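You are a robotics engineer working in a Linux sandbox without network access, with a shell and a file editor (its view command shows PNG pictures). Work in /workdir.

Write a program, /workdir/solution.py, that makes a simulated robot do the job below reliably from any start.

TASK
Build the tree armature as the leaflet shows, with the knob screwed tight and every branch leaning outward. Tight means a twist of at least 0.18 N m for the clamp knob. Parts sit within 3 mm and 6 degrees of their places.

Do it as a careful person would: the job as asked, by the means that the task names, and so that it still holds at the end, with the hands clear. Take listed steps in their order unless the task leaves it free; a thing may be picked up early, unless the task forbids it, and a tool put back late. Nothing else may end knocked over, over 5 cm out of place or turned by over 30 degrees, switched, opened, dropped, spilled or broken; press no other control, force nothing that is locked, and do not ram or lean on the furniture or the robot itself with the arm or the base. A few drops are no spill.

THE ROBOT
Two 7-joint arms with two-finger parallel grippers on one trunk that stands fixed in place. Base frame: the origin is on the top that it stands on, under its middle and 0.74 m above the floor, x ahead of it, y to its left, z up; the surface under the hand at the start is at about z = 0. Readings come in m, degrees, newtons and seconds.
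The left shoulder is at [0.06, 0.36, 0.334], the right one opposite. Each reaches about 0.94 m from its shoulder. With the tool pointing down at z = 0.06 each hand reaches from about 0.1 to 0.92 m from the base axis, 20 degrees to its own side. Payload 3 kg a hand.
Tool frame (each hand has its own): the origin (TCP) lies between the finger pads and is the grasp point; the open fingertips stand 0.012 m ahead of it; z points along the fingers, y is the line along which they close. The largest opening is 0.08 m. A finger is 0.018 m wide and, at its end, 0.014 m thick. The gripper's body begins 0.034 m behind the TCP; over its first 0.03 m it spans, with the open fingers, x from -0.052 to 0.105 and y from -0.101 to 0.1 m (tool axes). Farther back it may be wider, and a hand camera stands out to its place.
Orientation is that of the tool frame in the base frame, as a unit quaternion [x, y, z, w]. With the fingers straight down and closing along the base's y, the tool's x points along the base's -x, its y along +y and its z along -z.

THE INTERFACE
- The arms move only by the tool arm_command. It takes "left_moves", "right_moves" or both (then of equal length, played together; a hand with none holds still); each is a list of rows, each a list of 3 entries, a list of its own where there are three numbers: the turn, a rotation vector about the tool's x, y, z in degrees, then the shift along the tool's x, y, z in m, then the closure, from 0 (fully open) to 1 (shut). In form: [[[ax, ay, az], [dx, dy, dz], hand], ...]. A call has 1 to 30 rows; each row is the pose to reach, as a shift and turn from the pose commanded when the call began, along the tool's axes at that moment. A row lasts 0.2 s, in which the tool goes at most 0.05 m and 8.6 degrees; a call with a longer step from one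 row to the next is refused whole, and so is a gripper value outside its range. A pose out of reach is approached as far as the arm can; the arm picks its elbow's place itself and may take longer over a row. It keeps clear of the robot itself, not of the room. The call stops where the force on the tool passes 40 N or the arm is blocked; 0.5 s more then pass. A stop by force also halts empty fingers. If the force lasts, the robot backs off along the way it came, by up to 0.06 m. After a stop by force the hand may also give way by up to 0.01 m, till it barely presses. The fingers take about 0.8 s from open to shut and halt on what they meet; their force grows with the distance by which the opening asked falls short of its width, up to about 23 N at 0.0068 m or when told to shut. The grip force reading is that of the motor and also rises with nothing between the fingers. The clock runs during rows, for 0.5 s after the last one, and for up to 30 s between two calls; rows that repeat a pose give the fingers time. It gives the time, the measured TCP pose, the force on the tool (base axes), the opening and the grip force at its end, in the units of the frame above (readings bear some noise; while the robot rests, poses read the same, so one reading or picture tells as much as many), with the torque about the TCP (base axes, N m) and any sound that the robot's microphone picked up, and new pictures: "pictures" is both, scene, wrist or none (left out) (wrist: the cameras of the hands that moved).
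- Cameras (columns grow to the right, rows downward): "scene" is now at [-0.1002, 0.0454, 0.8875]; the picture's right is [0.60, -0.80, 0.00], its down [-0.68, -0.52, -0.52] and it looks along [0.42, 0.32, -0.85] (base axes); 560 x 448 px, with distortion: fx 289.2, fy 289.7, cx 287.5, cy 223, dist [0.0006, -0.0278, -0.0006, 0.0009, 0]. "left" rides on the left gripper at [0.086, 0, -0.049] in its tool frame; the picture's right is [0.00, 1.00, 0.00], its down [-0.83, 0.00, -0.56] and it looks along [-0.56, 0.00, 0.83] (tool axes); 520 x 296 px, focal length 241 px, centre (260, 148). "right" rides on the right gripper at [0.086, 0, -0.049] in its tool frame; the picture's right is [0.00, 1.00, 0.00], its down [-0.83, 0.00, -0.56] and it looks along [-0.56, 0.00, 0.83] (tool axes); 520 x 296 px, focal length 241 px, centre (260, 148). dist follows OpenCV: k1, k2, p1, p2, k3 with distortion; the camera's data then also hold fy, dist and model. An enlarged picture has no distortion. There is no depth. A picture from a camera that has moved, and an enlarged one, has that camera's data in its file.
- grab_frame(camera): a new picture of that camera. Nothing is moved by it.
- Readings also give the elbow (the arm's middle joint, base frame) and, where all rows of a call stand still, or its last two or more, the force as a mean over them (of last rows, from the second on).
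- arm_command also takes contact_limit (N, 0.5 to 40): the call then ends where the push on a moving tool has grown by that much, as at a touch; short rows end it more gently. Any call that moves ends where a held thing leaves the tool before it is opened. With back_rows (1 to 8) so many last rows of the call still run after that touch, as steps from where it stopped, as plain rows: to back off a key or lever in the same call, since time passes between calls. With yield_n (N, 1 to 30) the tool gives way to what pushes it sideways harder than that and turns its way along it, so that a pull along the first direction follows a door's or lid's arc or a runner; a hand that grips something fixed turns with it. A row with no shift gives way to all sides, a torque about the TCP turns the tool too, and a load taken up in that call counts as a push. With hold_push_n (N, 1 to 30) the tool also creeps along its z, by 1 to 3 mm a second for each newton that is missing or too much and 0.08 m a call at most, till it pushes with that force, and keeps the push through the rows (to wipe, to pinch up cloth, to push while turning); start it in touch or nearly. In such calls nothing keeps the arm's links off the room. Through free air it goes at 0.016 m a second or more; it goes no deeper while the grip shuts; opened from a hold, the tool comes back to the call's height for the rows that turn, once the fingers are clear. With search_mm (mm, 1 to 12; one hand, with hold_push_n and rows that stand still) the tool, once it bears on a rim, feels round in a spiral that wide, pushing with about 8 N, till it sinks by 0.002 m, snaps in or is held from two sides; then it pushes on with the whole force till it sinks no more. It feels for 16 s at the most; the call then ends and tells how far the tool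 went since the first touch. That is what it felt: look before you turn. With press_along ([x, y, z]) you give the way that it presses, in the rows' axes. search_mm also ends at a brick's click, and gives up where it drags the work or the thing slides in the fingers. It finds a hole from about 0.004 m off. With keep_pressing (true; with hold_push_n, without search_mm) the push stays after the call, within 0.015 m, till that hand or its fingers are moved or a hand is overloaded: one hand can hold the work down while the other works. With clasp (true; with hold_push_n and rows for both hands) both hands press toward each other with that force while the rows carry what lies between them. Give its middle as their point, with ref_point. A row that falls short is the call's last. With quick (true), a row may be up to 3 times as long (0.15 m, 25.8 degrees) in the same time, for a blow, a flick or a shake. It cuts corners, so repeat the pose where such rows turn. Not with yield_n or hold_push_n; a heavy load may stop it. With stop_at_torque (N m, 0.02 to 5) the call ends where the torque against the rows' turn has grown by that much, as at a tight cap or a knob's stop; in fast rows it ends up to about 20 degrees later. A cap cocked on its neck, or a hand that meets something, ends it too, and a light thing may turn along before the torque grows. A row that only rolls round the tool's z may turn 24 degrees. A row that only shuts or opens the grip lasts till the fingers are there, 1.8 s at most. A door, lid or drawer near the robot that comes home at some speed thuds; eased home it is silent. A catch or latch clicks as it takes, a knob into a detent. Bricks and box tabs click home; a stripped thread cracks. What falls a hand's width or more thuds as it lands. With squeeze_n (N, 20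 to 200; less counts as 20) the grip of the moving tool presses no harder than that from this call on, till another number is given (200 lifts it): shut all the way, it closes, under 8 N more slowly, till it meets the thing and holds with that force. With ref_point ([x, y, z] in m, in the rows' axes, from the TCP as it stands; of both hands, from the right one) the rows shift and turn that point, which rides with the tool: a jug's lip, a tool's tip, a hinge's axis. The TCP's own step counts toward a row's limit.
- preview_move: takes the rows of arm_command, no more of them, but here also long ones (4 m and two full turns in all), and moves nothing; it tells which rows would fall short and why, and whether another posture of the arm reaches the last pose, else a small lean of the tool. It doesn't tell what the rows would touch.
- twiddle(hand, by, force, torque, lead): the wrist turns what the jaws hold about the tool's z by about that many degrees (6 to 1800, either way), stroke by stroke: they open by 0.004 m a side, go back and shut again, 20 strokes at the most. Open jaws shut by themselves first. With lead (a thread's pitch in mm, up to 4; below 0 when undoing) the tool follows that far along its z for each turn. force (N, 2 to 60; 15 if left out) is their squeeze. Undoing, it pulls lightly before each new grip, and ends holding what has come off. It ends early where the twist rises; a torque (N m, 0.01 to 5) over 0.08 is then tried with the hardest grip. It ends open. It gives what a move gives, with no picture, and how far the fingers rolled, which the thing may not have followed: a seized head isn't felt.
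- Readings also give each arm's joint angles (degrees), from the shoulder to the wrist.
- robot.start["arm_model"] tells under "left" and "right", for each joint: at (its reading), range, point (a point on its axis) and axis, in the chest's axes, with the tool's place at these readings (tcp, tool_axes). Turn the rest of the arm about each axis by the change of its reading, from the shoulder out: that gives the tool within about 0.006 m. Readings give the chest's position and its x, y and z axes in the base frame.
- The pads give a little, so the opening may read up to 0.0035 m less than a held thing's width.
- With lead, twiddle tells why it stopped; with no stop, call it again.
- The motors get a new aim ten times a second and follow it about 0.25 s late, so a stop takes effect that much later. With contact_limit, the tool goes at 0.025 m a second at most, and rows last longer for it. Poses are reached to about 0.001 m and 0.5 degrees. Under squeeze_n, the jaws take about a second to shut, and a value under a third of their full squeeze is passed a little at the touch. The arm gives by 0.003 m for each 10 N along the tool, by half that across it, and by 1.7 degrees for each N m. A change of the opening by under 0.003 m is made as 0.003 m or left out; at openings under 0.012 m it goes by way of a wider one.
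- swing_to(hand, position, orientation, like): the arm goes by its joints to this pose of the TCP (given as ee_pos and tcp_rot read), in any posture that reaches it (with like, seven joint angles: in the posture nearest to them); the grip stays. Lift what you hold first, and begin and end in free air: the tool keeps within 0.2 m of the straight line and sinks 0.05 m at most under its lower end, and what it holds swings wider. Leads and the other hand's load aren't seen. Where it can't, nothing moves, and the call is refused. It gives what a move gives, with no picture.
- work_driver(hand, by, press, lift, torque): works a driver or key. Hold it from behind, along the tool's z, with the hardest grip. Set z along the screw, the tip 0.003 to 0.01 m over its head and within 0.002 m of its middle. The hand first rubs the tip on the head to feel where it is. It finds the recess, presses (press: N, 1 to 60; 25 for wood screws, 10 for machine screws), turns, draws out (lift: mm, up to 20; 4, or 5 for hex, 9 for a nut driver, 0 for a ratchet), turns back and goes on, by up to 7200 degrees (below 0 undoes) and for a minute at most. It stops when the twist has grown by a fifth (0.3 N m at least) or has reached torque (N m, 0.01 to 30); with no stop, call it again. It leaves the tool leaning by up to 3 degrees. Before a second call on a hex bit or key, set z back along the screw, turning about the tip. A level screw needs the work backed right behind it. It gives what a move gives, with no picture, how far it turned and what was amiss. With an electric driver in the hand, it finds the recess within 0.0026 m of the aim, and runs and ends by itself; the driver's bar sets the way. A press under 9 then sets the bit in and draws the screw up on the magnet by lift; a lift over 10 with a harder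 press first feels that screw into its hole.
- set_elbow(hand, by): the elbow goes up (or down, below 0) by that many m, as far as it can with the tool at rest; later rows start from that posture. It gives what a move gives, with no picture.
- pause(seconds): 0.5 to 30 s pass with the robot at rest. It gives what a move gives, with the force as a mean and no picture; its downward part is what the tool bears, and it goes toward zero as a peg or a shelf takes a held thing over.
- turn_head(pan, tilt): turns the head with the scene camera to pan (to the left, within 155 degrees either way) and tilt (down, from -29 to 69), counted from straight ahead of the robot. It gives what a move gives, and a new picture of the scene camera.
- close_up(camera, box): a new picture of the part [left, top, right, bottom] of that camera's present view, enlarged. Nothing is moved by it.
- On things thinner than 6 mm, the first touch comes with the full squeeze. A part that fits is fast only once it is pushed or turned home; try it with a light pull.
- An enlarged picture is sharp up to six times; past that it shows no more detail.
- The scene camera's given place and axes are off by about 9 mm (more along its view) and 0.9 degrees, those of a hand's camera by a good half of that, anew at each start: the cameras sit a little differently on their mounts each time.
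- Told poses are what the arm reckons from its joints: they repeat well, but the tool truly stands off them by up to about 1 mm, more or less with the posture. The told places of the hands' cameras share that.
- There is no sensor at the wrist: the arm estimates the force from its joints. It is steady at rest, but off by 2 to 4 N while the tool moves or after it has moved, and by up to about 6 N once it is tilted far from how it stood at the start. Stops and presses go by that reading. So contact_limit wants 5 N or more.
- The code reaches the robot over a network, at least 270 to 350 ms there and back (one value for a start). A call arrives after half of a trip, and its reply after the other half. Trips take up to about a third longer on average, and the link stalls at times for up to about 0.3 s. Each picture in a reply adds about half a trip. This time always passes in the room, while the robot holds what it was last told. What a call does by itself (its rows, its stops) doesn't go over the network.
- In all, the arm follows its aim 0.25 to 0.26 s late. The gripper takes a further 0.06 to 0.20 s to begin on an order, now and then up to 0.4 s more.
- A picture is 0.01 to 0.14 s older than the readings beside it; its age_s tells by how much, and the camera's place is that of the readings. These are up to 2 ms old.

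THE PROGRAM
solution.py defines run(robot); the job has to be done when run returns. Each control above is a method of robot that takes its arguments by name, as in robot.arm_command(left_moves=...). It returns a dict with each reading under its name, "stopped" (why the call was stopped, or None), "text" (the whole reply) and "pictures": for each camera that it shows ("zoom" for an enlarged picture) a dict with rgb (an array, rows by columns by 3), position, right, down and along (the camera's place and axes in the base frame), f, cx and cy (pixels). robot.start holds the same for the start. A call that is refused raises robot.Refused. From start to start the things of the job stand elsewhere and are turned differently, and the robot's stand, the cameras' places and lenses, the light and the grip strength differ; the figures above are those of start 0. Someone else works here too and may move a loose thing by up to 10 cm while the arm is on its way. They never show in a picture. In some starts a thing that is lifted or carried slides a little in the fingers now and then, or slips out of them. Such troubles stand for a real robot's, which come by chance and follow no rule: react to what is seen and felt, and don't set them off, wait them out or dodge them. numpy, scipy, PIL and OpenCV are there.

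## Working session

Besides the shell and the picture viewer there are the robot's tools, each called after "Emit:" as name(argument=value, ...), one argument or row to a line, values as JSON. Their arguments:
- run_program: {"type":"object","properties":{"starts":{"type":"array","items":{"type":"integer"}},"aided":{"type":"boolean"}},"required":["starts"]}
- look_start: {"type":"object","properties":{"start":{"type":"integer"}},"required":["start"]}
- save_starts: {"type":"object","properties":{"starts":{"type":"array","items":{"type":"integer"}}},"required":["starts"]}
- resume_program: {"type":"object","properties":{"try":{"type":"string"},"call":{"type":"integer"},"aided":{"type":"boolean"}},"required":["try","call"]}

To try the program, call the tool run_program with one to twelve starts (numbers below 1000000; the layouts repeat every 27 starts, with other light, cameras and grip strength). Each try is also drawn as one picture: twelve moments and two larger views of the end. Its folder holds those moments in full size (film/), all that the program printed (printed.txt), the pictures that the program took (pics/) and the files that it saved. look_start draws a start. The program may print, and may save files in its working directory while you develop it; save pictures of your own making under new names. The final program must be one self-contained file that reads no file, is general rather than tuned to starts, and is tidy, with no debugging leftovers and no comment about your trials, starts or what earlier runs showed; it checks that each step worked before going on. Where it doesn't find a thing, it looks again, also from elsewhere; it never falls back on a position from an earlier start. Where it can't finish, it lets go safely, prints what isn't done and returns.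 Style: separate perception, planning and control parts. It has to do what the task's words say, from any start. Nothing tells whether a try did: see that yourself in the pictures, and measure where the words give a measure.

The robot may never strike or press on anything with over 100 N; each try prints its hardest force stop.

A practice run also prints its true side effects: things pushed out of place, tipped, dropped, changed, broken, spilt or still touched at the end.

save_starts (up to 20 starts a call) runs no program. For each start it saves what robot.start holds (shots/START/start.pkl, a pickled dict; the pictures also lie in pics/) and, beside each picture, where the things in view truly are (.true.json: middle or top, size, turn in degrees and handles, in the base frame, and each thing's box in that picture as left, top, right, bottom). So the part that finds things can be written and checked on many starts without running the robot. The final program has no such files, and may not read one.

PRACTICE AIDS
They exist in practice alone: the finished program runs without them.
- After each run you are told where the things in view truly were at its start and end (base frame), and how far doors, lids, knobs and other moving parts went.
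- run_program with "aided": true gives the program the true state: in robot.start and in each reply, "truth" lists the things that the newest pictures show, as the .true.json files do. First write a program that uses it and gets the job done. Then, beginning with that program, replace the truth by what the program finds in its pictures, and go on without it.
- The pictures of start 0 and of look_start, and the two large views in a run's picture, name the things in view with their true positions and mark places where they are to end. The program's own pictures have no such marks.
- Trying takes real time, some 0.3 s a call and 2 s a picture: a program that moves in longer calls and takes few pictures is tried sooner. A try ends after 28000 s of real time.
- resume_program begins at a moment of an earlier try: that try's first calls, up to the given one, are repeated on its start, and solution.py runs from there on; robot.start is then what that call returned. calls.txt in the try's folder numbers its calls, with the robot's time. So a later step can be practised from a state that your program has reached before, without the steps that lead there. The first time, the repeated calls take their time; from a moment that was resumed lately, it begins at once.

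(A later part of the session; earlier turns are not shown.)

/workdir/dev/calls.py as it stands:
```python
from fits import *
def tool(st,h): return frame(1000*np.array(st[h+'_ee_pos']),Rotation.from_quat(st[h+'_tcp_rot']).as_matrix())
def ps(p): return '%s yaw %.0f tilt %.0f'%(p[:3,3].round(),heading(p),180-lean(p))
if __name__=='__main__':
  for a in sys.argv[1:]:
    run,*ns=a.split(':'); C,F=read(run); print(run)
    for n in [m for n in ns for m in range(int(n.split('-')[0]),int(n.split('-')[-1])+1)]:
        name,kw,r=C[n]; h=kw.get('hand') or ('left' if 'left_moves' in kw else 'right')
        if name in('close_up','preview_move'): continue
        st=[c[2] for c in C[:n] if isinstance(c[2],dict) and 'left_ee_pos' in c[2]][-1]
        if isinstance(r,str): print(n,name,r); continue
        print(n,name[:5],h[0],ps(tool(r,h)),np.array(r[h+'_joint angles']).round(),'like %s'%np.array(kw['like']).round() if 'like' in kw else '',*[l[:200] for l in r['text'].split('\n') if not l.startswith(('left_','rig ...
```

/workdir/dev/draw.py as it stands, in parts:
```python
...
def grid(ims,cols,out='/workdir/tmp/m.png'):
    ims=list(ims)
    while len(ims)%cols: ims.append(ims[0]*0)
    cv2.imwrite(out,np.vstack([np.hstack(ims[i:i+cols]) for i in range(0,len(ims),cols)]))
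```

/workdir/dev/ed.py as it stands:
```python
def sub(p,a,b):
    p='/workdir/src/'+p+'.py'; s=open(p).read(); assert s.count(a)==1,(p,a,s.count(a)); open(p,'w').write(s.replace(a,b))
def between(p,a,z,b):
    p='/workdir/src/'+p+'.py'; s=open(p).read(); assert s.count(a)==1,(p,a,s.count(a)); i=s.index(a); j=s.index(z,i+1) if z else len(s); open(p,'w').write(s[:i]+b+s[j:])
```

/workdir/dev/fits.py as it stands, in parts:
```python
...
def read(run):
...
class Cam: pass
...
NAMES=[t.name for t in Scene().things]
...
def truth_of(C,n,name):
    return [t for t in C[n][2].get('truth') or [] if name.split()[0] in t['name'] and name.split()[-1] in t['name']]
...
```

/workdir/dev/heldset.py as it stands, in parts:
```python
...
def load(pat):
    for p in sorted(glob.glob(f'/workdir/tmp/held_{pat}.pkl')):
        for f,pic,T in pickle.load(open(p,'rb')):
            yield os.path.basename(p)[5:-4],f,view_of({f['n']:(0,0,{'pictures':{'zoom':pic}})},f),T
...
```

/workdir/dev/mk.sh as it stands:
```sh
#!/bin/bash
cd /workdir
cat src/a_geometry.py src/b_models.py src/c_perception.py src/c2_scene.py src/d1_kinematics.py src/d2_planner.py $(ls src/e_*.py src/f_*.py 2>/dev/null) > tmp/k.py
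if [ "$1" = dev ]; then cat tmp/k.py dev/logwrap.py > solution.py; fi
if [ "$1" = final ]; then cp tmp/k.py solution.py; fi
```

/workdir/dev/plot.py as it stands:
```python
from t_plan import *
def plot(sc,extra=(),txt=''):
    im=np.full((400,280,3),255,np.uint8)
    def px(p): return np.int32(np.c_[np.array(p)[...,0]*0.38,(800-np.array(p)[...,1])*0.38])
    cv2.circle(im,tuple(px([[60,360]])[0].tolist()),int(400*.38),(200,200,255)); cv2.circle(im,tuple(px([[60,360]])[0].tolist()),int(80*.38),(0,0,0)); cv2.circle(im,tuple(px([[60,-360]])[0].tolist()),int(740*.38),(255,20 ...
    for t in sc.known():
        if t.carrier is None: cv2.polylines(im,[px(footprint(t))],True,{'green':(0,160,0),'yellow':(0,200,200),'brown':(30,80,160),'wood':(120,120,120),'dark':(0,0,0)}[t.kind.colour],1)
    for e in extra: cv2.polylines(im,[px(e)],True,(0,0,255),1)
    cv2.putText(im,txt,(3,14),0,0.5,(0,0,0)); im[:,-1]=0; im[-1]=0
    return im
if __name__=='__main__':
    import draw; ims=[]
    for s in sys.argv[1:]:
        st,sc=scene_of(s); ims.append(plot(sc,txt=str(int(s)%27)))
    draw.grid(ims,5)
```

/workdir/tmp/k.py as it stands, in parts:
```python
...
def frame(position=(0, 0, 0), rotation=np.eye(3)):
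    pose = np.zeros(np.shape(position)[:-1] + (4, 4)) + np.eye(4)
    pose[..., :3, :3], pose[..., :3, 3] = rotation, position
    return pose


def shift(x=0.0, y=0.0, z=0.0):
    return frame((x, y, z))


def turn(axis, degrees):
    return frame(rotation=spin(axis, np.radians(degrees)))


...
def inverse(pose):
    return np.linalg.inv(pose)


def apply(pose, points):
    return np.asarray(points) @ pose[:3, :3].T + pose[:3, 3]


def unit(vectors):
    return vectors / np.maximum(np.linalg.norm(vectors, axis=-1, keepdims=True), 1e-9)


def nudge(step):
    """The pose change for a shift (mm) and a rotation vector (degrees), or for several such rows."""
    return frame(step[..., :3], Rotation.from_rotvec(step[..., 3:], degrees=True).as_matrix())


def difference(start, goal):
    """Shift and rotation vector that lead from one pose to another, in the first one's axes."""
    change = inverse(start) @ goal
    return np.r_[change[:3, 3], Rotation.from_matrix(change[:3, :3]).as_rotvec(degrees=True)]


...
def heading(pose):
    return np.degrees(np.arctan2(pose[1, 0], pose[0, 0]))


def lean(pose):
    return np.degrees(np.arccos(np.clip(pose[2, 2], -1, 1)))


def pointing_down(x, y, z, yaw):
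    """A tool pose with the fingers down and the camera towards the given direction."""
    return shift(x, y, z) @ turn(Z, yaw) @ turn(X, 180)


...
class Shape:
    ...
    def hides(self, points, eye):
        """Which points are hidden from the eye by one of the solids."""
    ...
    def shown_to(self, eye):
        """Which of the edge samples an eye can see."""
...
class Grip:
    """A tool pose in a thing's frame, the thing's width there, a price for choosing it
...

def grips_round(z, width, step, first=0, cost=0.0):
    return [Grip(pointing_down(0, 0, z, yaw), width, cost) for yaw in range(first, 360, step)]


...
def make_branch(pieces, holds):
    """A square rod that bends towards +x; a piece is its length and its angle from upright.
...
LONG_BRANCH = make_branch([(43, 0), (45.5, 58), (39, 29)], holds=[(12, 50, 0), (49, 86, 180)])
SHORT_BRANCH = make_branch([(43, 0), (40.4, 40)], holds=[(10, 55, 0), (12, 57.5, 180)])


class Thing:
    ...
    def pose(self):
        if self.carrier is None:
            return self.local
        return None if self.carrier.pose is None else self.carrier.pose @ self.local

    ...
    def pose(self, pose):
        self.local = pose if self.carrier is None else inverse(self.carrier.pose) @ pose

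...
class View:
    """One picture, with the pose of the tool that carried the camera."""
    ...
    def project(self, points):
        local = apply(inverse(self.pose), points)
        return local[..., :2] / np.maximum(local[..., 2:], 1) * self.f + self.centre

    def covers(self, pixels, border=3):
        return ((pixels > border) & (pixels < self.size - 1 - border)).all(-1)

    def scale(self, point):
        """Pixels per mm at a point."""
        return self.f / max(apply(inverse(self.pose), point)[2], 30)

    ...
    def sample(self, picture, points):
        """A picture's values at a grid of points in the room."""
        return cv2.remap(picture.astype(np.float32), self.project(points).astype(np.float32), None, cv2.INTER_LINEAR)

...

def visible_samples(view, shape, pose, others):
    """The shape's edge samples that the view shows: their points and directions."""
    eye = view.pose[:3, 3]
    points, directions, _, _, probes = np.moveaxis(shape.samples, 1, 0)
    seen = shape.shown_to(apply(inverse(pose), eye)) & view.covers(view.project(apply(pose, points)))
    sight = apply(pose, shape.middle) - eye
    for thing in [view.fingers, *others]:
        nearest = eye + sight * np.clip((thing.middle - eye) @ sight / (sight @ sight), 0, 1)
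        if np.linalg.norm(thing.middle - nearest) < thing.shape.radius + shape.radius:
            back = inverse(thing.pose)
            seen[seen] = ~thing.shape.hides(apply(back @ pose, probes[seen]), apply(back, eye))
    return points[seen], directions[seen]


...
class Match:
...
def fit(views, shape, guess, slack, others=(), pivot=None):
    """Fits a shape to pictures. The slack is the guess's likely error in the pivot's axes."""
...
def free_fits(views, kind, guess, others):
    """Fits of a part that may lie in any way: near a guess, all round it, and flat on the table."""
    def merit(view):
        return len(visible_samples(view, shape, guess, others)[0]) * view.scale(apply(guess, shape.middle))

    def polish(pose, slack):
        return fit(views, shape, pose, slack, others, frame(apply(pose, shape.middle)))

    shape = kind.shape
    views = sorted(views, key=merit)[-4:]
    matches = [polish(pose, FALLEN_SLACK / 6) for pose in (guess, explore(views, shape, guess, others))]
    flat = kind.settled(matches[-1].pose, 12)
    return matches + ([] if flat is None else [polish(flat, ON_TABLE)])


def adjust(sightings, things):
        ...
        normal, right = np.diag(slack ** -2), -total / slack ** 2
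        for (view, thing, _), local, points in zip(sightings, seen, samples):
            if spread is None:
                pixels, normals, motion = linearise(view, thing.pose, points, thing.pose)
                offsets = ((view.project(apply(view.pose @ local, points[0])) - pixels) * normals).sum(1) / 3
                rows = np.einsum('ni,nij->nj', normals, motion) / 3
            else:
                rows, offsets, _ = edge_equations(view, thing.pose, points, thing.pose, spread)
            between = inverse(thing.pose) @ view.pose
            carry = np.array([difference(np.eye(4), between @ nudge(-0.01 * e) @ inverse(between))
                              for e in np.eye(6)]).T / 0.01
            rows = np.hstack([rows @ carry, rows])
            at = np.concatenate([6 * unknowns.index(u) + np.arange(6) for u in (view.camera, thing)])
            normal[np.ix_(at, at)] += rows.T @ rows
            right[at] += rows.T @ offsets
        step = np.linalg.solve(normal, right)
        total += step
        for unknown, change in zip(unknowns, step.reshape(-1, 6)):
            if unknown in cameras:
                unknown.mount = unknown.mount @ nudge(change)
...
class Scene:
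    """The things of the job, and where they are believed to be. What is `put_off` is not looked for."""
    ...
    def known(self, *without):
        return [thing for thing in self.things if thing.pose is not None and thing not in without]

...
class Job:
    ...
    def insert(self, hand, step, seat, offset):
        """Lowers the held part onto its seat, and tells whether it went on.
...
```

View /workdir/tmp/m.png

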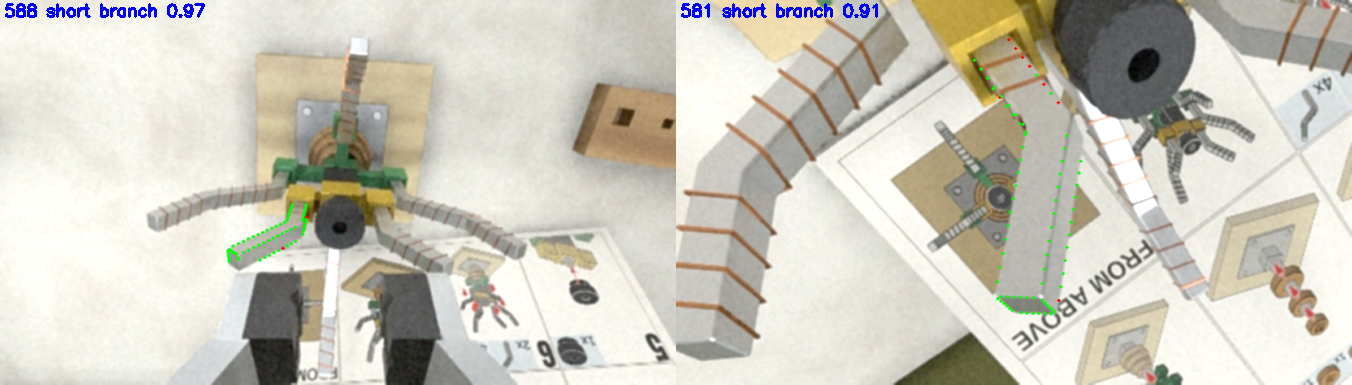

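```bash
cd /workdir/dev; cat > t_wire_set.py <<'E'
from calls import *
out=[]
for run in sorted(glob.glob('/workdir/runs/02[0-3]_start*'))+sorted(glob.glob('/workdir/runs/019_start*')):
    run=os.path.basename(run)
    t=open(f'/workdir/runs/{run}/trace.txt').read()
    if 'RECOVER short' not in t: continue
    C,F=read(run)
    for f in F:
        if NAMES[f['thing']]!='short branch' or f['result'] is None: continue
        if f['n']==-1:
            vs=[(dict(C[n][2]['pictures']['zoom']),m,w,tl,op) for n,m,w,tl,op in f['views']]; n=f['recover']; kind='rec'
        else:
            vs=[(dict(C[f['n']][2]['pictures']['zoom']),f['mount'],f['white'],f['tool'],f['opening'])]; n=f['n']; kind='held' if f['held'] else 'fit'
            if f['support']<0.55: continue
        T=[t for m in range(max(0,n-6),n+1) if isinstance(C[m][2],dict) for t in truth_of(C,m,'short branch')]
        mid=apply(f['result'],SHORT_BRANCH.shape.middle)
        T=[t for t in T if np.linalg.norm(1000*np.array(t['centre'])-mid)<12]
        out.append(dict(run=run,n=n,kind=kind,views=vs,poses=f['poses'],thing=f['thing'],result=f['result'],truth=T[-1] if T else None))
pickle.dump(out,open('/workdir/tmp/wire.pkl','wb')); print(len(out))
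for o in out[::6][:45]: print(o['run'],o['n'],o['kind'],'lean %.0f head %.0f'%(lean(o['result']),heading(o['result'])),o['truth'] and (o['truth']['tilt'],o['truth']['yaw']))
E
python t_wire_set.py
```

```text
376
021_start85 569 fit lean 2 head -11 (3, -11.0)
021_start86 483 rec lean 77 head -107 None
021_start86 541 held lean 2 head -82 (2, -82.0)
021_start87 560 fit lean 90 head -122 (90, -84.0)
021_start87 654 fit lean 2 head 78 (138, 76.0)
021_start91 472 fit lean 2 head -8 (3, -8.0)
021_start91 525 fit lean 90 head -43 (90, -42.0)
021_start94 510 fit lean 88 head -85 (88, -81.0)
022_start81 476 fit lean 3 head -4 (3, -5.0)
022_start81 601 rec lean 90 head 25 None
022_start81 657 fit lean 90 head -15 None
022_start81 751 fit lean 129 head 28 (90, -155.0)
022_start81 845 fit lean 89 head 138 (90, -109.0)
022_start81 942 fit lean 130 head -16 (90, 163.0)
022_start81 1036 fit lean 88 head 38 (90, 163.0)
022_start82 1016 fit lean 3 head 17 (3, 17.0)
022_start83 698 rec lean 4 head 2 (3, 2.0)
022_start83 758 fit lean 2 head 1 (3, 1.0)
022_start83 826 held lean 2 head -105 (148, -105.0)
022_start83 874 held lean 4 head -105 (147, -106.0)
022_start83 959 fit lean 72 head 34 (70, -139.0)
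022_start83 1015 fit lean 5 head -105 (6, -105.0)
022_start84 774 fit lean 90 head -76 (90, -114.0)
022_start84 833 fit lean 1 head -86 (3, -86.0)
022_start86 618 fit lean 89 head -50 (88, -13.0)
022_start86 687 held lean 1 head -86 (1, -86.0)
022_start88 691 fit lean 3 head 1 (3, 2.0)
022_start88 777 held lean 0 head 86 (141, 87.0)
022_start88 826 fit lean 2 head 87 (138, 86.0)
022_start90 1070 fit lean 72 head -128 (70, -126.0)
022_start91 528 fit lean 2 head -7 (3, -8.0)
022_start91 600 fit lean 4 head 82 (1, 82.0)
022_start93 572 fit lean 110 head -41 (110, -41.0)
022_start93 665 fit lean 2 head 73 (3, 73.0)
022_start94 669 fit lean 2 head -1 (3, -1.0)
022_start94 769 rec lean 90 head -35 (90, 4.0)
023_start118 409 fit lean 1 head 87 (3, 87.0)
023_start118 486 rec lean 139 head -12 (3, -8.0)
023_start118 566 held lean 2 head -94 (140, -94.0)
019_start0 560 rec lean 4 head -5 (3, -5.0)
019_start0 608 fit lean 2 head -90 (3, -90.0)
019_start1 1478 fit lean 90 head 46 (90, 84.0)
019_start1 1561 rec lean 89 head 46 (90, 84.0)
019_start1 1622 held lean 0 head -101 (0, -102.0)
019_start1 1773 rec lean 90 head 120 None
```

```bash
cd /workdir/dev; cat > t_wire.py <<'E'
from calls import *
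D=pickle.load(open('/workdir/tmp/wire.pkl','rb'))
a=np.radians(40); tip=np.array([40.4*np.sin(a),0,43+40.4*np.cos(a)])
knee=np.array([0,0,43.])
FLIP=frame(knee)@turn(Y,20)@turn(X,180)@turn(Y,-20)@frame(-knee)
def views_of(o):
    vs=[]
    for p,m,w,tl,op in o['views']:
        p=dict(p); p['rgb']=cv2.imdecode(p['rgb'],1); c=Cam(); c.mount,c.white=m,w; vs.append(View(p,c,tl,op))
    return vs
def flipped(o):
    t=o['truth']
    if not t: return None
    def err(p): return abs(lean(p)-t['tilt'])+abs((heading(p)-t['yaw']+180)%360-180)
    e=err(o['result']),err(o['result']@FLIP)
    return None if min(e)>15 else e[1]<e[0]
def others_of(o):
    sc=Scene()
    for t,p in zip(sc.things,o['poses']): t.carrier=None; t.local=p
    return sc.known(sc.things[o['thing']])
if __name__=='__main__':
    print(apply(FLIP,[(0,0,0),knee,tip]))
    import collections; print(collections.Counter((o['kind'],flipped(o)) for o in D))
    ims=[]
    for o in [o for o in D if o['kind']!='held' and flipped(o) is not None and 60<lean(o['result'])<120][::3][:12]:
        for v in views_of(o)[:1+(o['kind']=='rec')]:
            px=v.project(apply(o['result'],SHORT_BRANCH.shape.middle)); s=v.scale(apply(o['result'],SHORT_BRANCH.shape.middle)); r=55*s
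            M=np.array([[100/r,0,100-px[0]*100/r],[0,100/r,100-px[1]*100/r]])
            im=cv2.warpAffine(np.exp(v.image)-10,M,(200,200)).clip(0,255).astype(np.uint8)
            w=cv2.warpAffine(v.image[...,0]-v.image[...,2]-v.camera.white[0]+v.camera.white[2],M,(200,200)); w=np.dstack([np.clip(w*500+80,0,255).astype(np.uint8)]*3)
            im=np.ascontiguousarray(np.hstack([im,w])); cv2.putText(im,'%s %.1f %s'%(o['kind'],s,flipped(o)),(3,14),0,.45,(255,0,0),1); ims.append(im)
    draw.grid(ims[:16],4)
E
python t_wire.py
```

```text
[[27.6  0.  75.9]
 [ 0.   0.  43. ]
 [-0.  -0.   2.6]]
Counter({('fit', np.False_): 108, ('held', None): 71, ('fit', np.True_): 37, ('rec', None): 33, ('fit', None): 31, ('held', np.False_): 27, ('rec', np.True_): 26, ('rec', np.False_): 25, ('held', np.True_): 18})
```

View /workdir/tmp/m.png

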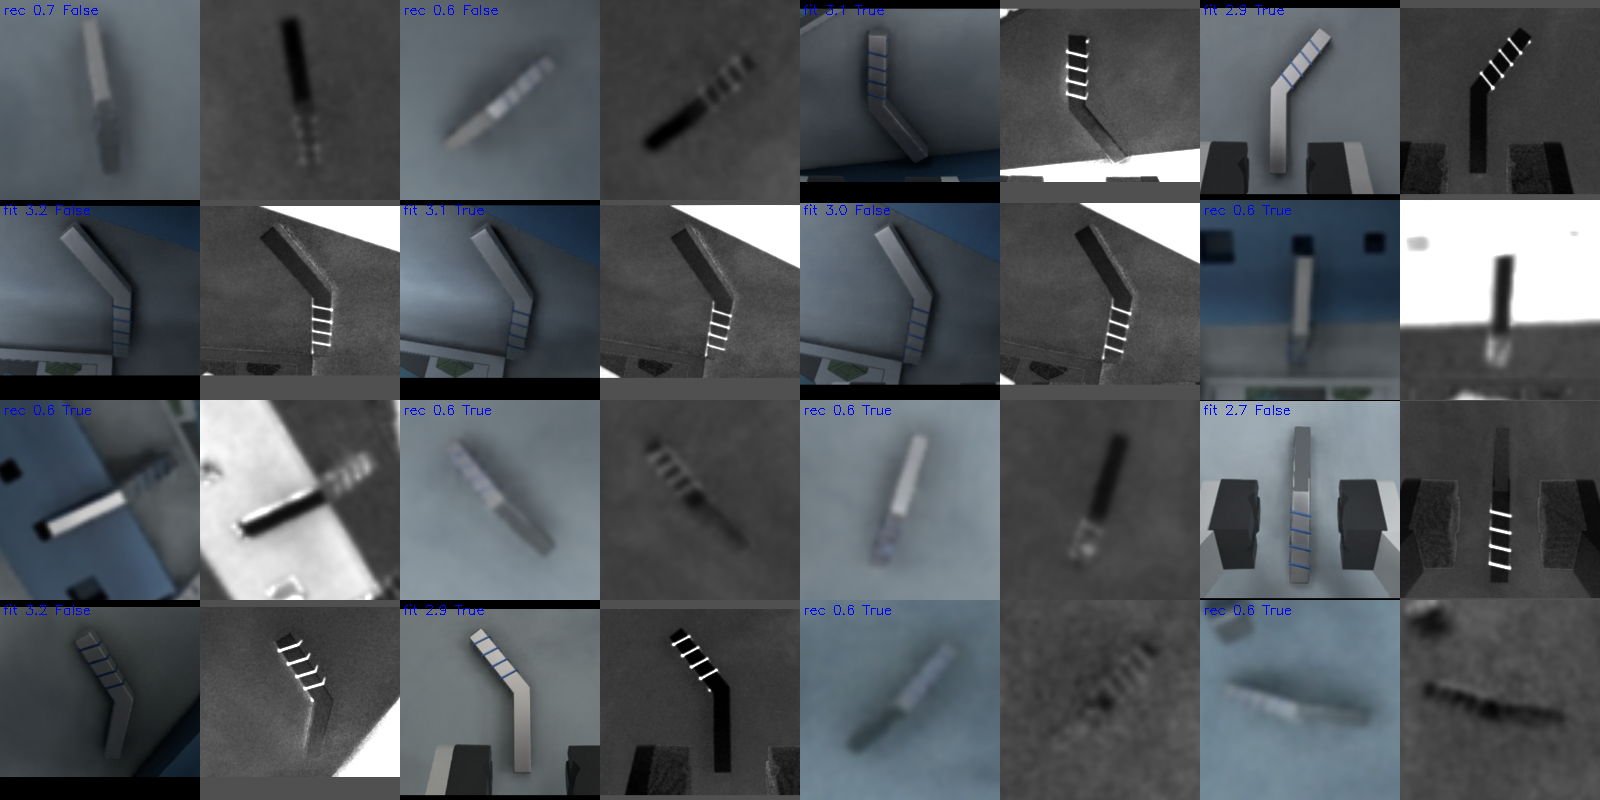

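```bash
cd /workdir/dev; cat > t_wire2.py <<'E'
from t_wire import *
S=np.arange(4,36,0.5)
LEGS=[knee-np.outer(S,Z), knee+np.outer(S,unit(tip-knee))]
def prof(v,pose,others):
    out=[]
    for leg in LEGS:
        pts=apply(pose,leg); eye=v.pose[:3,3]; seen=v.covers(v.project(pts))
        for t in [v.fingers,*others]:
            b=inverse(t.pose); seen[seen]=~t.shape.hides(apply(b,pts[seen]),apply(b,eye))
        w=v.sample(v.image[...,0]-v.image[...,2]-v.camera.white[0]+v.camera.white[2],pts[None])[0]
        out.append((w,seen,np.linalg.norm(np.subtract(*v.project(pts[[0,-1]])))/32))
    return out
P=[]
for o in D:
    f=flipped(o)
    if f is None: continue
    oth=others_of(o); P.append((o['run'],o['n'],o['kind'],bool(f),[prof(v,o['result'],oth) for v in views_of(o)]))
pickle.dump(P,open('/workdir/tmp/wireprof.pkl','wb'))
for run,n,kind,f,pr in P:
    if kind=='fit':
        w,seen,sc=pr[0][0 if f else 1]
        if seen.all() and sc>2:
            ps=np.arange(6,11,.1); amp=[abs(((w-w.mean())*np.exp(2j*np.pi*S/p)).mean()) for p in ps]; print('%.1f/%.3f'%(ps[np.argmax(amp)],max(amp)),end=' ')
E
python t_wire2.py
```

```text
8.1/0.100 8.4/0.103 8.2/0.105 8.3/0.101 8.1/0.105 8.2/0.094 8.4/0.120 8.2/0.117 8.3/0.143 8.1/0.094 8.3/0.107 8.3/0.080 8.3/0.065 8.2/0.062 8.3/0.063 8.2/0.096 8.1/0.116 8.1/0.082 8.3/0.079 8.4/0.067 8.2/0.073 8.4/0.068 8.2/0.077 8.5/0.063 8.2/0.073 8.3/0.075 8.1/0.101 8.1/0.073 8.1/0.077 8.0/0.090 8.1/0.092 8.2/0.097 8.4/0.121 8.0/0.137 8.0/0.142 8.1/0.143 8.1/0.142 8.2/0.137 8.3/0.097 8.4/0.080 8.3/0.108 8.1/0.103 8.1/0.119 8.3/0.105 8.2/0.120 8.5/0.098 8.4/0.069 8.1/0.125 8.2/0.134 8.1/0.104 8.2/0.125 8.2/0.113 8.2/0.135 8.1/0.078 8.1/0.078 8.1/0.081 8.5/0.060 8.6/0.110 8.2/0.082 8.3/0.100 8.1/0.107 8.2/0.107 8.5/0.108 8.1/0.111 8.0/0.119 8.1/0.084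 8.1/0.092 8.7/0.116 8.2/0.090 8.1/0.103 8.1/0.106 8.4/0.126 8.5/0.104 8.1/0.095 8.4/0.101 8.1/0.112 8.2/0.132 8.1/0.101 8.1/0.103 8.0/0.112 8.1/0.094 8.2/0.107 8.2/0.102 8.2/0.102 8.2/0.096 8.3/0.099 8.5/0.080 8.4/0.052 8.3/0.120 8.3/0.122 8.2/0.119 8.3/0.121 8.4/0.098 
```

```bash
cd /workdir/dev; cat > t_wire3.py <<'E'
import pickle,numpy as np
np.set_printoptions(precision=3,suppress=True,linewidth=220)
P=pickle.load(open('/workdir/tmp/wireprof.pkl','rb')); S=np.arange(4,36,0.5)
def amp(w,seen,sc):
    if seen.sum()<2: return 0
    return abs(((w-w[seen].mean())*seen*np.exp(2j*np.pi*S/8.2)).mean())
def amp2(w,seen,sc):
    return abs((np.diff(w)*seen[1:]*seen[:-1]*np.exp(2j*np.pi*S[1:]/8.2)).mean())/0.383
def ampw(w,seen,sc):
    w=np.clip(w,-1,1)
    return abs((np.diff(w)*seen[1:]*seen[:-1]*np.exp(2j*np.pi*S[1:]/8.2)*np.hanning(len(S)+7)[4:-4]).mean())/0.383*1.8
def ridge(w,seen,sc):
    # warm peaks against both sides 4 mm off
    r=np.minimum(w[8:-8]-w[:-16],w[8:-8]-w[16:])*(seen[8:-8]&seen[:-16]&seen[16:]); return np.maximum(r,0).mean()
def mean(w,seen,sc): return np.clip(w[seen],-1,0.15).mean() if seen.sum()>10 else np.nan
for fn in (amp,amp2,ampw,ridge,mean):
  for kind in ('rec','fit','held'):
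    v=np.array([np.nansum([fn(*p[1])-fn(*p[0]) for p in pr])*(-1 if f else 1) for run,n,k,f,pr in P if k==kind])
    print(fn.__name__,kind,len(v),'wrong',(v<=0).sum(),np.sort(v)[:10],np.median(v).round(3))
print([(run,n,k) for run,n,k,f,pr in P if np.nansum([ampw(*p[1])-ampw(*p[0]) for p in pr])*(-1 if f else 1)<=0.003])
E
python t_wire3.py
```

```text
amp rec 51 wrong 9 [-0.036 -0.03  -0.023 -0.015 -0.015 -0.014 -0.013 -0.013 -0.004  0.007] 0.024
amp fit 145 wrong 8 [-0.034 -0.032 -0.03  -0.025 -0.024 -0.02  -0.019 -0.004  0.002  0.005] 0.073
amp held 45 wrong 4 [-0.056 -0.048 -0.037 -0.036  0.032  0.049  0.053  0.06   0.061  0.066] 0.08
amp2 rec 51 wrong 0 [0.002 0.005 0.007 0.007 0.009 0.01  0.012 0.012 0.013 0.014] 0.024
amp2 fit 145 wrong 8 [-0.035 -0.022 -0.021 -0.018 -0.016 -0.015 -0.01  -0.004  0.003  0.005] 0.075
amp2 held 45 wrong 5 [-0.05  -0.032 -0.019 -0.008 -0.007  0.05   0.053  0.055  0.062  0.063] 0.079
ampw rec 51 wrong 0 [0.008 0.009 0.01  0.01  0.011 0.012 0.012 0.014 0.014 0.015] 0.026
ampw fit 145 wrong 8 [-0.068 -0.037 -0.034 -0.03  -0.026 -0.025 -0.016 -0.     0.001  0.002] 0.074
ampw held 45 wrong 4 [-0.017 -0.012 -0.006 -0.006  0.006  0.043  0.062  0.067  0.074  0.081] 0.095
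ridge rec 51 wrong 0 [0.009 0.011 0.011 0.011 0.012 0.012 0.013 0.014 0.015 0.016] 0.031
ridge fit 145 wrong 4 [-0.003 -0.001 -0.001 -0.     0.     0.     0.001  0.003  0.003  0.003] 0.082
ridge held 45 wrong 4 [-0.019 -0.001 -0.001 -0.     0.     0.033  0.042  0.044  0.05   0.067] 0.094
mean rec 51 wrong 12 [-0.517 -0.451 -0.449 -0.432 -0.405 -0.366 -0.335 -0.334 -0.323 -0.311] 0.095
mean fit 145 wrong 88 [-0.202 -0.199 -0.186 -0.184 -0.18  -0.18  -0.18  -0.178 -0.177 -0.176] -0.038
mean held 45 wrong 19 [-0.149 -0.14  -0.125 -0.113 -0.083 -0.072 -0.066 -0.054 -0.053 -0.046] 0.023
[('022_start83', 1015, 'fit'), ('023_start118', 588, 'fit'), ('019_start0', 577, 'held'), ('019_start0', 583, 'fit'), ('019_start0', 590, 'fit'), ('019_start0', 608, 'fit'), ('019_start1', 1451, 'held'), ('019_start1', 1611, 'fit'), ('019_start36', 982, 'fit'), ('019_start36', 1026, 'fit'), ('019_start38', 449, 'held'), ('019_start38', 462, 'fit'), ('019_start38', 474, 'held'), ('019_start4', 523, 'fit')]
```

```bash
cd /workdir/dev; python - <<'E'
from ed import *
sub('b_models',"""SHORT_BRANCH = make_branch([(43, 0), (40.4, 40)], holds=[(10, 55, 0), (12, 57.5, 180)])
""","""SHORT_BRANCH = make_branch([(43, 0), (40.4, 40)], holds=[(10, 55, 0), (12, 57.5, 180)])
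END_FOR_END = shift(z=43) @ turn(Y, 40) @ turn(X, 180) @ shift(z=-43)
""")
sub('c_perception','''def visible_samples(view, shape, pose, others):
    """The shape's edge samples that the view shows: their points and directions."""
    eye = view.pose[:3, 3]
    points, directions, _, _, probes = np.moveaxis(shape.samples, 1, 0)
    seen = shape.shown_to(apply(inverse(pose), eye)) & view.covers(view.project(apply(pose, points)))
    sight = apply(pose, shape.middle) - eye
    for thing in [view.fingers, *others]:
        nearest = eye + sight * np.clip((thing.middle - eye) @ sight / (sight @ sight), 0, 1)
        if np.linalg.norm(thing.middle - nearest) < thing.shape.radius + shape.radius:
            back = inverse(thing.pose)
            seen[seen] = ~thing.shape.hides(apply(back @ pose, probes[seen]), apply(back, eye))
    return points[seen], directions[seen]
''','''def in_sight(view, shape, pose, points, others):
    """Which of these points of a shape are in the picture, and not hidden by the fingers or other things."""
    eye, points = view.pose[:3, 3], apply(pose, points)
    seen, sight = view.covers(view.project(points)), apply(pose, shape.middle) - eye
    for thing in [view.fingers, *others]:
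        nearest = eye + sight * np.clip((thing.middle - eye) @ sight / (sight @ sight), 0, 1)
        if np.linalg.norm(thing.middle - nearest) < thing.shape.radius + shape.radius:
            back = inverse(thing.pose)
            seen[seen] = ~thing.shape.hides(apply(back, points[seen]), apply(back, eye))
    return seen


def visible_samples(view, shape, pose, others):
    """The shape's edge samples that the view shows: their points and directions."""
    samples = shape.samples[shape.shown_to(apply(inverse(pose), view.pose[:3, 3]))]
    samples = samples[in_sight(view, shape, pose, samples[:, 4], others)]
    return samples[:, 0], samples[:, 1]


def winding(view, pose, others):
    """How plainly a view shows turns of copper wire where a short branch in this pose has its bare foot."""
    spine = np.outer(np.arange(7, 39, 0.5), Z)
    warmth = view.sample(view.image[..., 0] - view.image[..., 2], apply(pose, spine)[None])[0]
    warmth[~in_sight(view, SHORT_BRANCH.shape, pose, spine, others)] = np.nan
    return np.nansum(np.maximum(warmth[8:-8] - np.maximum(warmth[:-16], warmth[16:]), 0))
''')
sub('c_perception','''    def polish(pose, slack):
        return fit(views, shape, pose, slack, others, frame(apply(pose, shape.middle)))
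''','''    def polish(pose, slack):
        match = fit(views, shape, pose, slack, others, frame(apply(pose, shape.middle)))
        if kind is SHORT_BRANCH:
            ways = match.pose, match.pose @ END_FOR_END
            match.pose = min(ways, key=lambda way: sum(winding(view, way, others) for view in views))
        return match
''')
sub('c_perception','''    """Fits of a part that may lie in any way: near a guess, all round it, and flat on the table."""''',
'''    """Fits of a part that may lie in any way: near a guess, all round it, and flat on the table.

    A short branch has the same outline from either end, so its wire has to tell which is which.
    """''')
sub('c_perception',"""            between = inverse(thing.pose) @ view.pose
            carry = np.array([difference(np.eye(4), between @ nudge(-0.01 * e) @ inverse(between))
                              for e in np.eye(6)]).T / 0.01
""","""            eye = inverse(thing.pose) @ view.pose
            carry = 100 * np.array([difference(np.eye(4), eye @ nudge(-e / 100) @ inverse(eye)) for e in np.eye(6)]).T
""")
E
./mk.sh; cat > t_wire4.py <<'E'
from t_wire import *
print(np.abs(FLIP-END_FOR_END).max())
r=[]
for o in D:
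    f=flipped(o)
    if f is None or o['kind']!='rec': continue
    vs=views_of(o); oth=others_of(o); a,b=[sum(winding(v,p,oth) for v in vs) for p in (o['result'],o['result']@END_FOR_END)]
    r.append((b-a)*(-1 if f else 1))
print(np.sort(r).round(2).tolist())
E
python t_wire4.py; cat t_rec.py; python - <<'E'
import sys; sys.path.insert(0,'/workdir/dev')
from calls import *
for run in sorted(glob.glob('/workdir/runs/02[0-3]_start*')):
    run=os.path.basename(run)
    if 'RECOVER long' not in open(f'/workdir/runs/{run}/trace.txt').read(): continue
    C,F=read(run); bad=[]
    for f in F:
        if NAMES[f['thing']]=='long branch' and f['n']>0 and f['support']>0.55:
            mid=apply(f['result'],LONG_BRANCH.shape.middle); T=[t for t in truth_of(C,f['n'],'long branch') if np.linalg.norm(1000*np.array(t['centre'])-mid)<20]
            if T and abs(T[0]['tilt']-lean(f['result']))+abs((heading(f['result'])-T[0]['yaw']+180)%360-180)>25: bad.append((f['n'],int(f['held']),round(f['support'],2),round(lean(f['result'])),T[0]['tilt'],round(heading(f['result'])),T[0]['yaw']))
    print(run,bad[:5])
E
```

```text
1.4210854715202004e-14
[0.4300000071525574, 0.5, 0.5400000214576721, 0.550000011920929, 0.550000011920929, 0.5699999928474426, 0.6200000047683716, 0.6600000262260437, 0.699999988079071, 0.7599999904632568, 0.7799999713897705, 0.800000011920929, 0.8100000023841858, 0.9200000166893005, 0.9900000095367432, 1.0099999904632568, 1.0199999809265137, 1.1100000143051147, 1.1100000143051147, 1.1799999475479126, 1.2200000286102295, 1.2699999809265137, 1.3200000524520874, 1.350000023841858, 1.3899999856948853, 1.4900000095367432, 1.4900000095367432, 1.4900000095367432, 1.5, 1.5199999809265137, 1.590000033378601, 1.600000023841858, 1.6399999856948853, 1.6399999856948853, 1.659999966621399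, 1.7000000476837158, 1.7100000381469727, 1.7200000286102295, 1.7300000190734863, 1.7300000190734863, 1.8300000429153442, 1.840000033378601, 1.850000023841858, 1.8899999856948853, 1.909999966621399, 1.9700000286102295, 1.9900000095367432, 2.0199999809265137, 2.059999942779541, 2.1500000953674316, 7.5]
from recset import *
ff=Scene.weigh; got=[]
def ff1(*a): m=ff(*a); got.append(m); return m
Scene.weigh=ff1; ims=[]
for n in [n for a in sys.argv[1:] for n in names(a)]:
    sc,part,V,close,c,T=load(n); V=V[:int(os.environ.get('NV',3))]; t0=time.time(); got.clear(); sc.recover(V,part,-9); found=part.pose
    R=[(w,np.linalg.norm(apply(p,part.shape.middle)-c),p) for w,p in got]
    b=[r for r in R if r[2] is found][0]; good=max([r[0] for r in R if r[1]<6],default=0); bad=max([r[0] for r in R if r[1]>15],default=0)
    out='%s %-12s %d: %.2f err %.0f | good %.2f bad %.2f'%(n[4:],part.name,len(V),*b[:2],good,bad)
    if close: ok=sc.verify(close,part); z=part.corners[:,2]; out+=' | close %d err %.0f dz %.0f %.0f'%(ok,np.linalg.norm(part.middle-c),z.min()-1000*T['foot_top_z'][0],z.max()-1000*T['foot_top_z'][1])
    print(out,'%.0fs'%(time.time()-t0),'' if b[1]<5 else '<<<',flush=True)
    if os.environ.get('DRAW'):
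        for v in V[:3]:
            im=draw.base(v,2.5); draw.dots(im,k,v,part.shape,found,sc.known(part),2.5); u=(v.project(c)*2.5).astype(int); ims.append(cv2.getRectSubPix(im,(440,340),(int(u[0]),int(u[1]))))
if ims: draw.grid(ims,3)
020_start57 []
020_start60 []
020_start62 []
021_start81 []
021_start84 []
021_start85 []
021_start86 []
021_start87 []
021_start88 []
021_start91 []
021_start93 []
021_start94 []
022_start81 []
022_start82 [(731, 1, np.float32(0.75), 1, 24, 75, 73.0)]
022_start83 []
022_start84 []
022_start85 [(877, 0, np.float32(0.61), 9, 18, -26, -5.0), (1027, 0, np.float32(0.77), 90, 102, 28, -152.0)]
022_start86 []
022_start88 []
022_start90 []
022_start91 []
022_start93 []
022_start94 []
```

```bash
cd /workdir; awk 'length>120{print FILENAME": "FNR": "length}' src/*.py; python -m pyflakes tmp/k.py 2>&1 | head; python - <<'E'
import re,ast
s=open('/workdir/tmp/k.py').read(); t=ast.parse(s)
names=set()
for n in ast.walk(t):
    if isinstance(n,(ast.FunctionDef,ast.ClassDef)): names.add(n.name)
    if isinstance(n,ast.Name) and isinstance(n.ctx,ast.Store) and n.id.isupper(): names.add(n.id)
    if isinstance(n,ast.Attribute) and isinstance(n.ctx,ast.Store): names.add(n.attr)
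print([n for n in names if len(re.findall(r'\b'+n+r'\b',s))<2])
top={n.name for n in t.body if isinstance(n,(ast.FunctionDef,ast.ClassDef))}
for f in ast.walk(t):
    if isinstance(f,ast.FunctionDef):
        loc={a.arg for a in f.args.args}|{n.id for n in ast.walk(f) if isinstance(n,ast.Name) and isinstance(n.ctx,ast.Store)}
        if loc&top: print(f.name,loc&top)
E
cat > dev/judge.py <<'E'
from calls import *
IDEAL={'square post':102,'large cork ring':57,'medium cork ring':73,'small cork ring':89,'four-way hub':107,'spacer':132,'two-way hub':157,'clamp knob':177,'long branch':150,'short branch':188}
for run in sorted(glob.glob('/workdir/runs/'+sys.argv[1])):
    C,F=read(os.path.basename(run)); last={}
    for name,kw,r in C[-60:]:
        if isinstance(r,dict):
            T=r.get('truth') or []
            for nm in {t['name'] for t in T}:
                ts=[t for t in T if t['name']==nm]
                if len(ts)>=len(last.get(nm,[])): last[nm]=ts
    b=np.array(last['armature board'][0]['centre'])*1000; out=[]
    for nm,z in IDEAL.items():
        for t in last.get(nm,[]):
            c=np.array(t['centre'])*1000; r=np.linalg.norm((c-b)[:2]); want={'long branch':73.5,'short branch':39.5}.get(nm,0)
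            if abs(c[2]-z)>1.1 or abs(r-want)>2.2 or t['tilt']>4: out.append('%s dz %.0f dr %.1f tilt %d'%(nm,c[2]-z,r-want,t['tilt']))
    print(os.path.basename(run),len(last.get('long branch',[])),len(last.get('short branch',[])),'max tilt',max(t['tilt'] for nm in IDEAL for t in last.get(nm,[])),out)
E
cd dev; python judge.py '023_*'
```

```text
python3.13: No module named pyflakes
['run']
grips_round {'first'}
023_start108 4 2 max tilt 3 []
023_start109 4 2 max tilt 3 []
023_start110 4 2 max tilt 3 []
023_start111 4 2 max tilt 3 []
023_start112 4 2 max tilt 3 []
023_start113 4 2 max tilt 3 []
023_start114 4 2 max tilt 3 []
023_start115 4 2 max tilt 3 []
023_start116 4 2 max tilt 3 []
023_start117 4 2 max tilt 3 []
023_start118 4 2 max tilt 140 ['short branch dz -2 dr -1.4 tilt 140']
023_start119 4 2 max tilt 3 []
```

```bash
cd /workdir/dev; python - <<'E'
from ed import *
sub('b_models',"""def grips_round(z, width, step, first=0, cost=0.0):
    return [Grip(pointing_down(0, 0, z, yaw), width, cost) for yaw in range(first, 360, step)]""","""def grips_round(z, width, step, start=0, cost=0.0):
    return [Grip(pointing_down(0, 0, z, yaw), width, cost) for yaw in range(start, 360, step)]""")
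E
cd ..; sed -i "s/^_RANDOM = .*/_RANDOM = [(['long branch', 'short branch'], ['side', 'side', 'lift']), (['post', 'spacer', 'knob', 'large ring', 'two-way hub', 'four-way hub', 'small ring'], ['lift', 'side', 'hover', 'high'])]/" dev/logwrap.py; dev/mk.sh dev; cp -r src tmp/src_024; cd dev; timeout 200 python t_mock.py 28
```

```text
1 [410.8 255. ]  boa:r0/0.4 pos:l0/0.0>0.1 lar:l30/0.4>0.6 med:r30/0.6>0.7 sma:r0/0.1>0.1 fou:r0/0.0>0.1 spa:l42/0.4>0.2 two:l0/0.1>0.0 kno:l52/5.8>0.0 kno:r0/0.0 lon:l3b/3.3>0.0 lon:l18b/2.0>0.2 lon:l3b/2.8>0.0 lon:l12b/0.6>1.1 sho:l3b/2.0>0.3 sho:l18b/0.0>0.1 63s swivel 21
```

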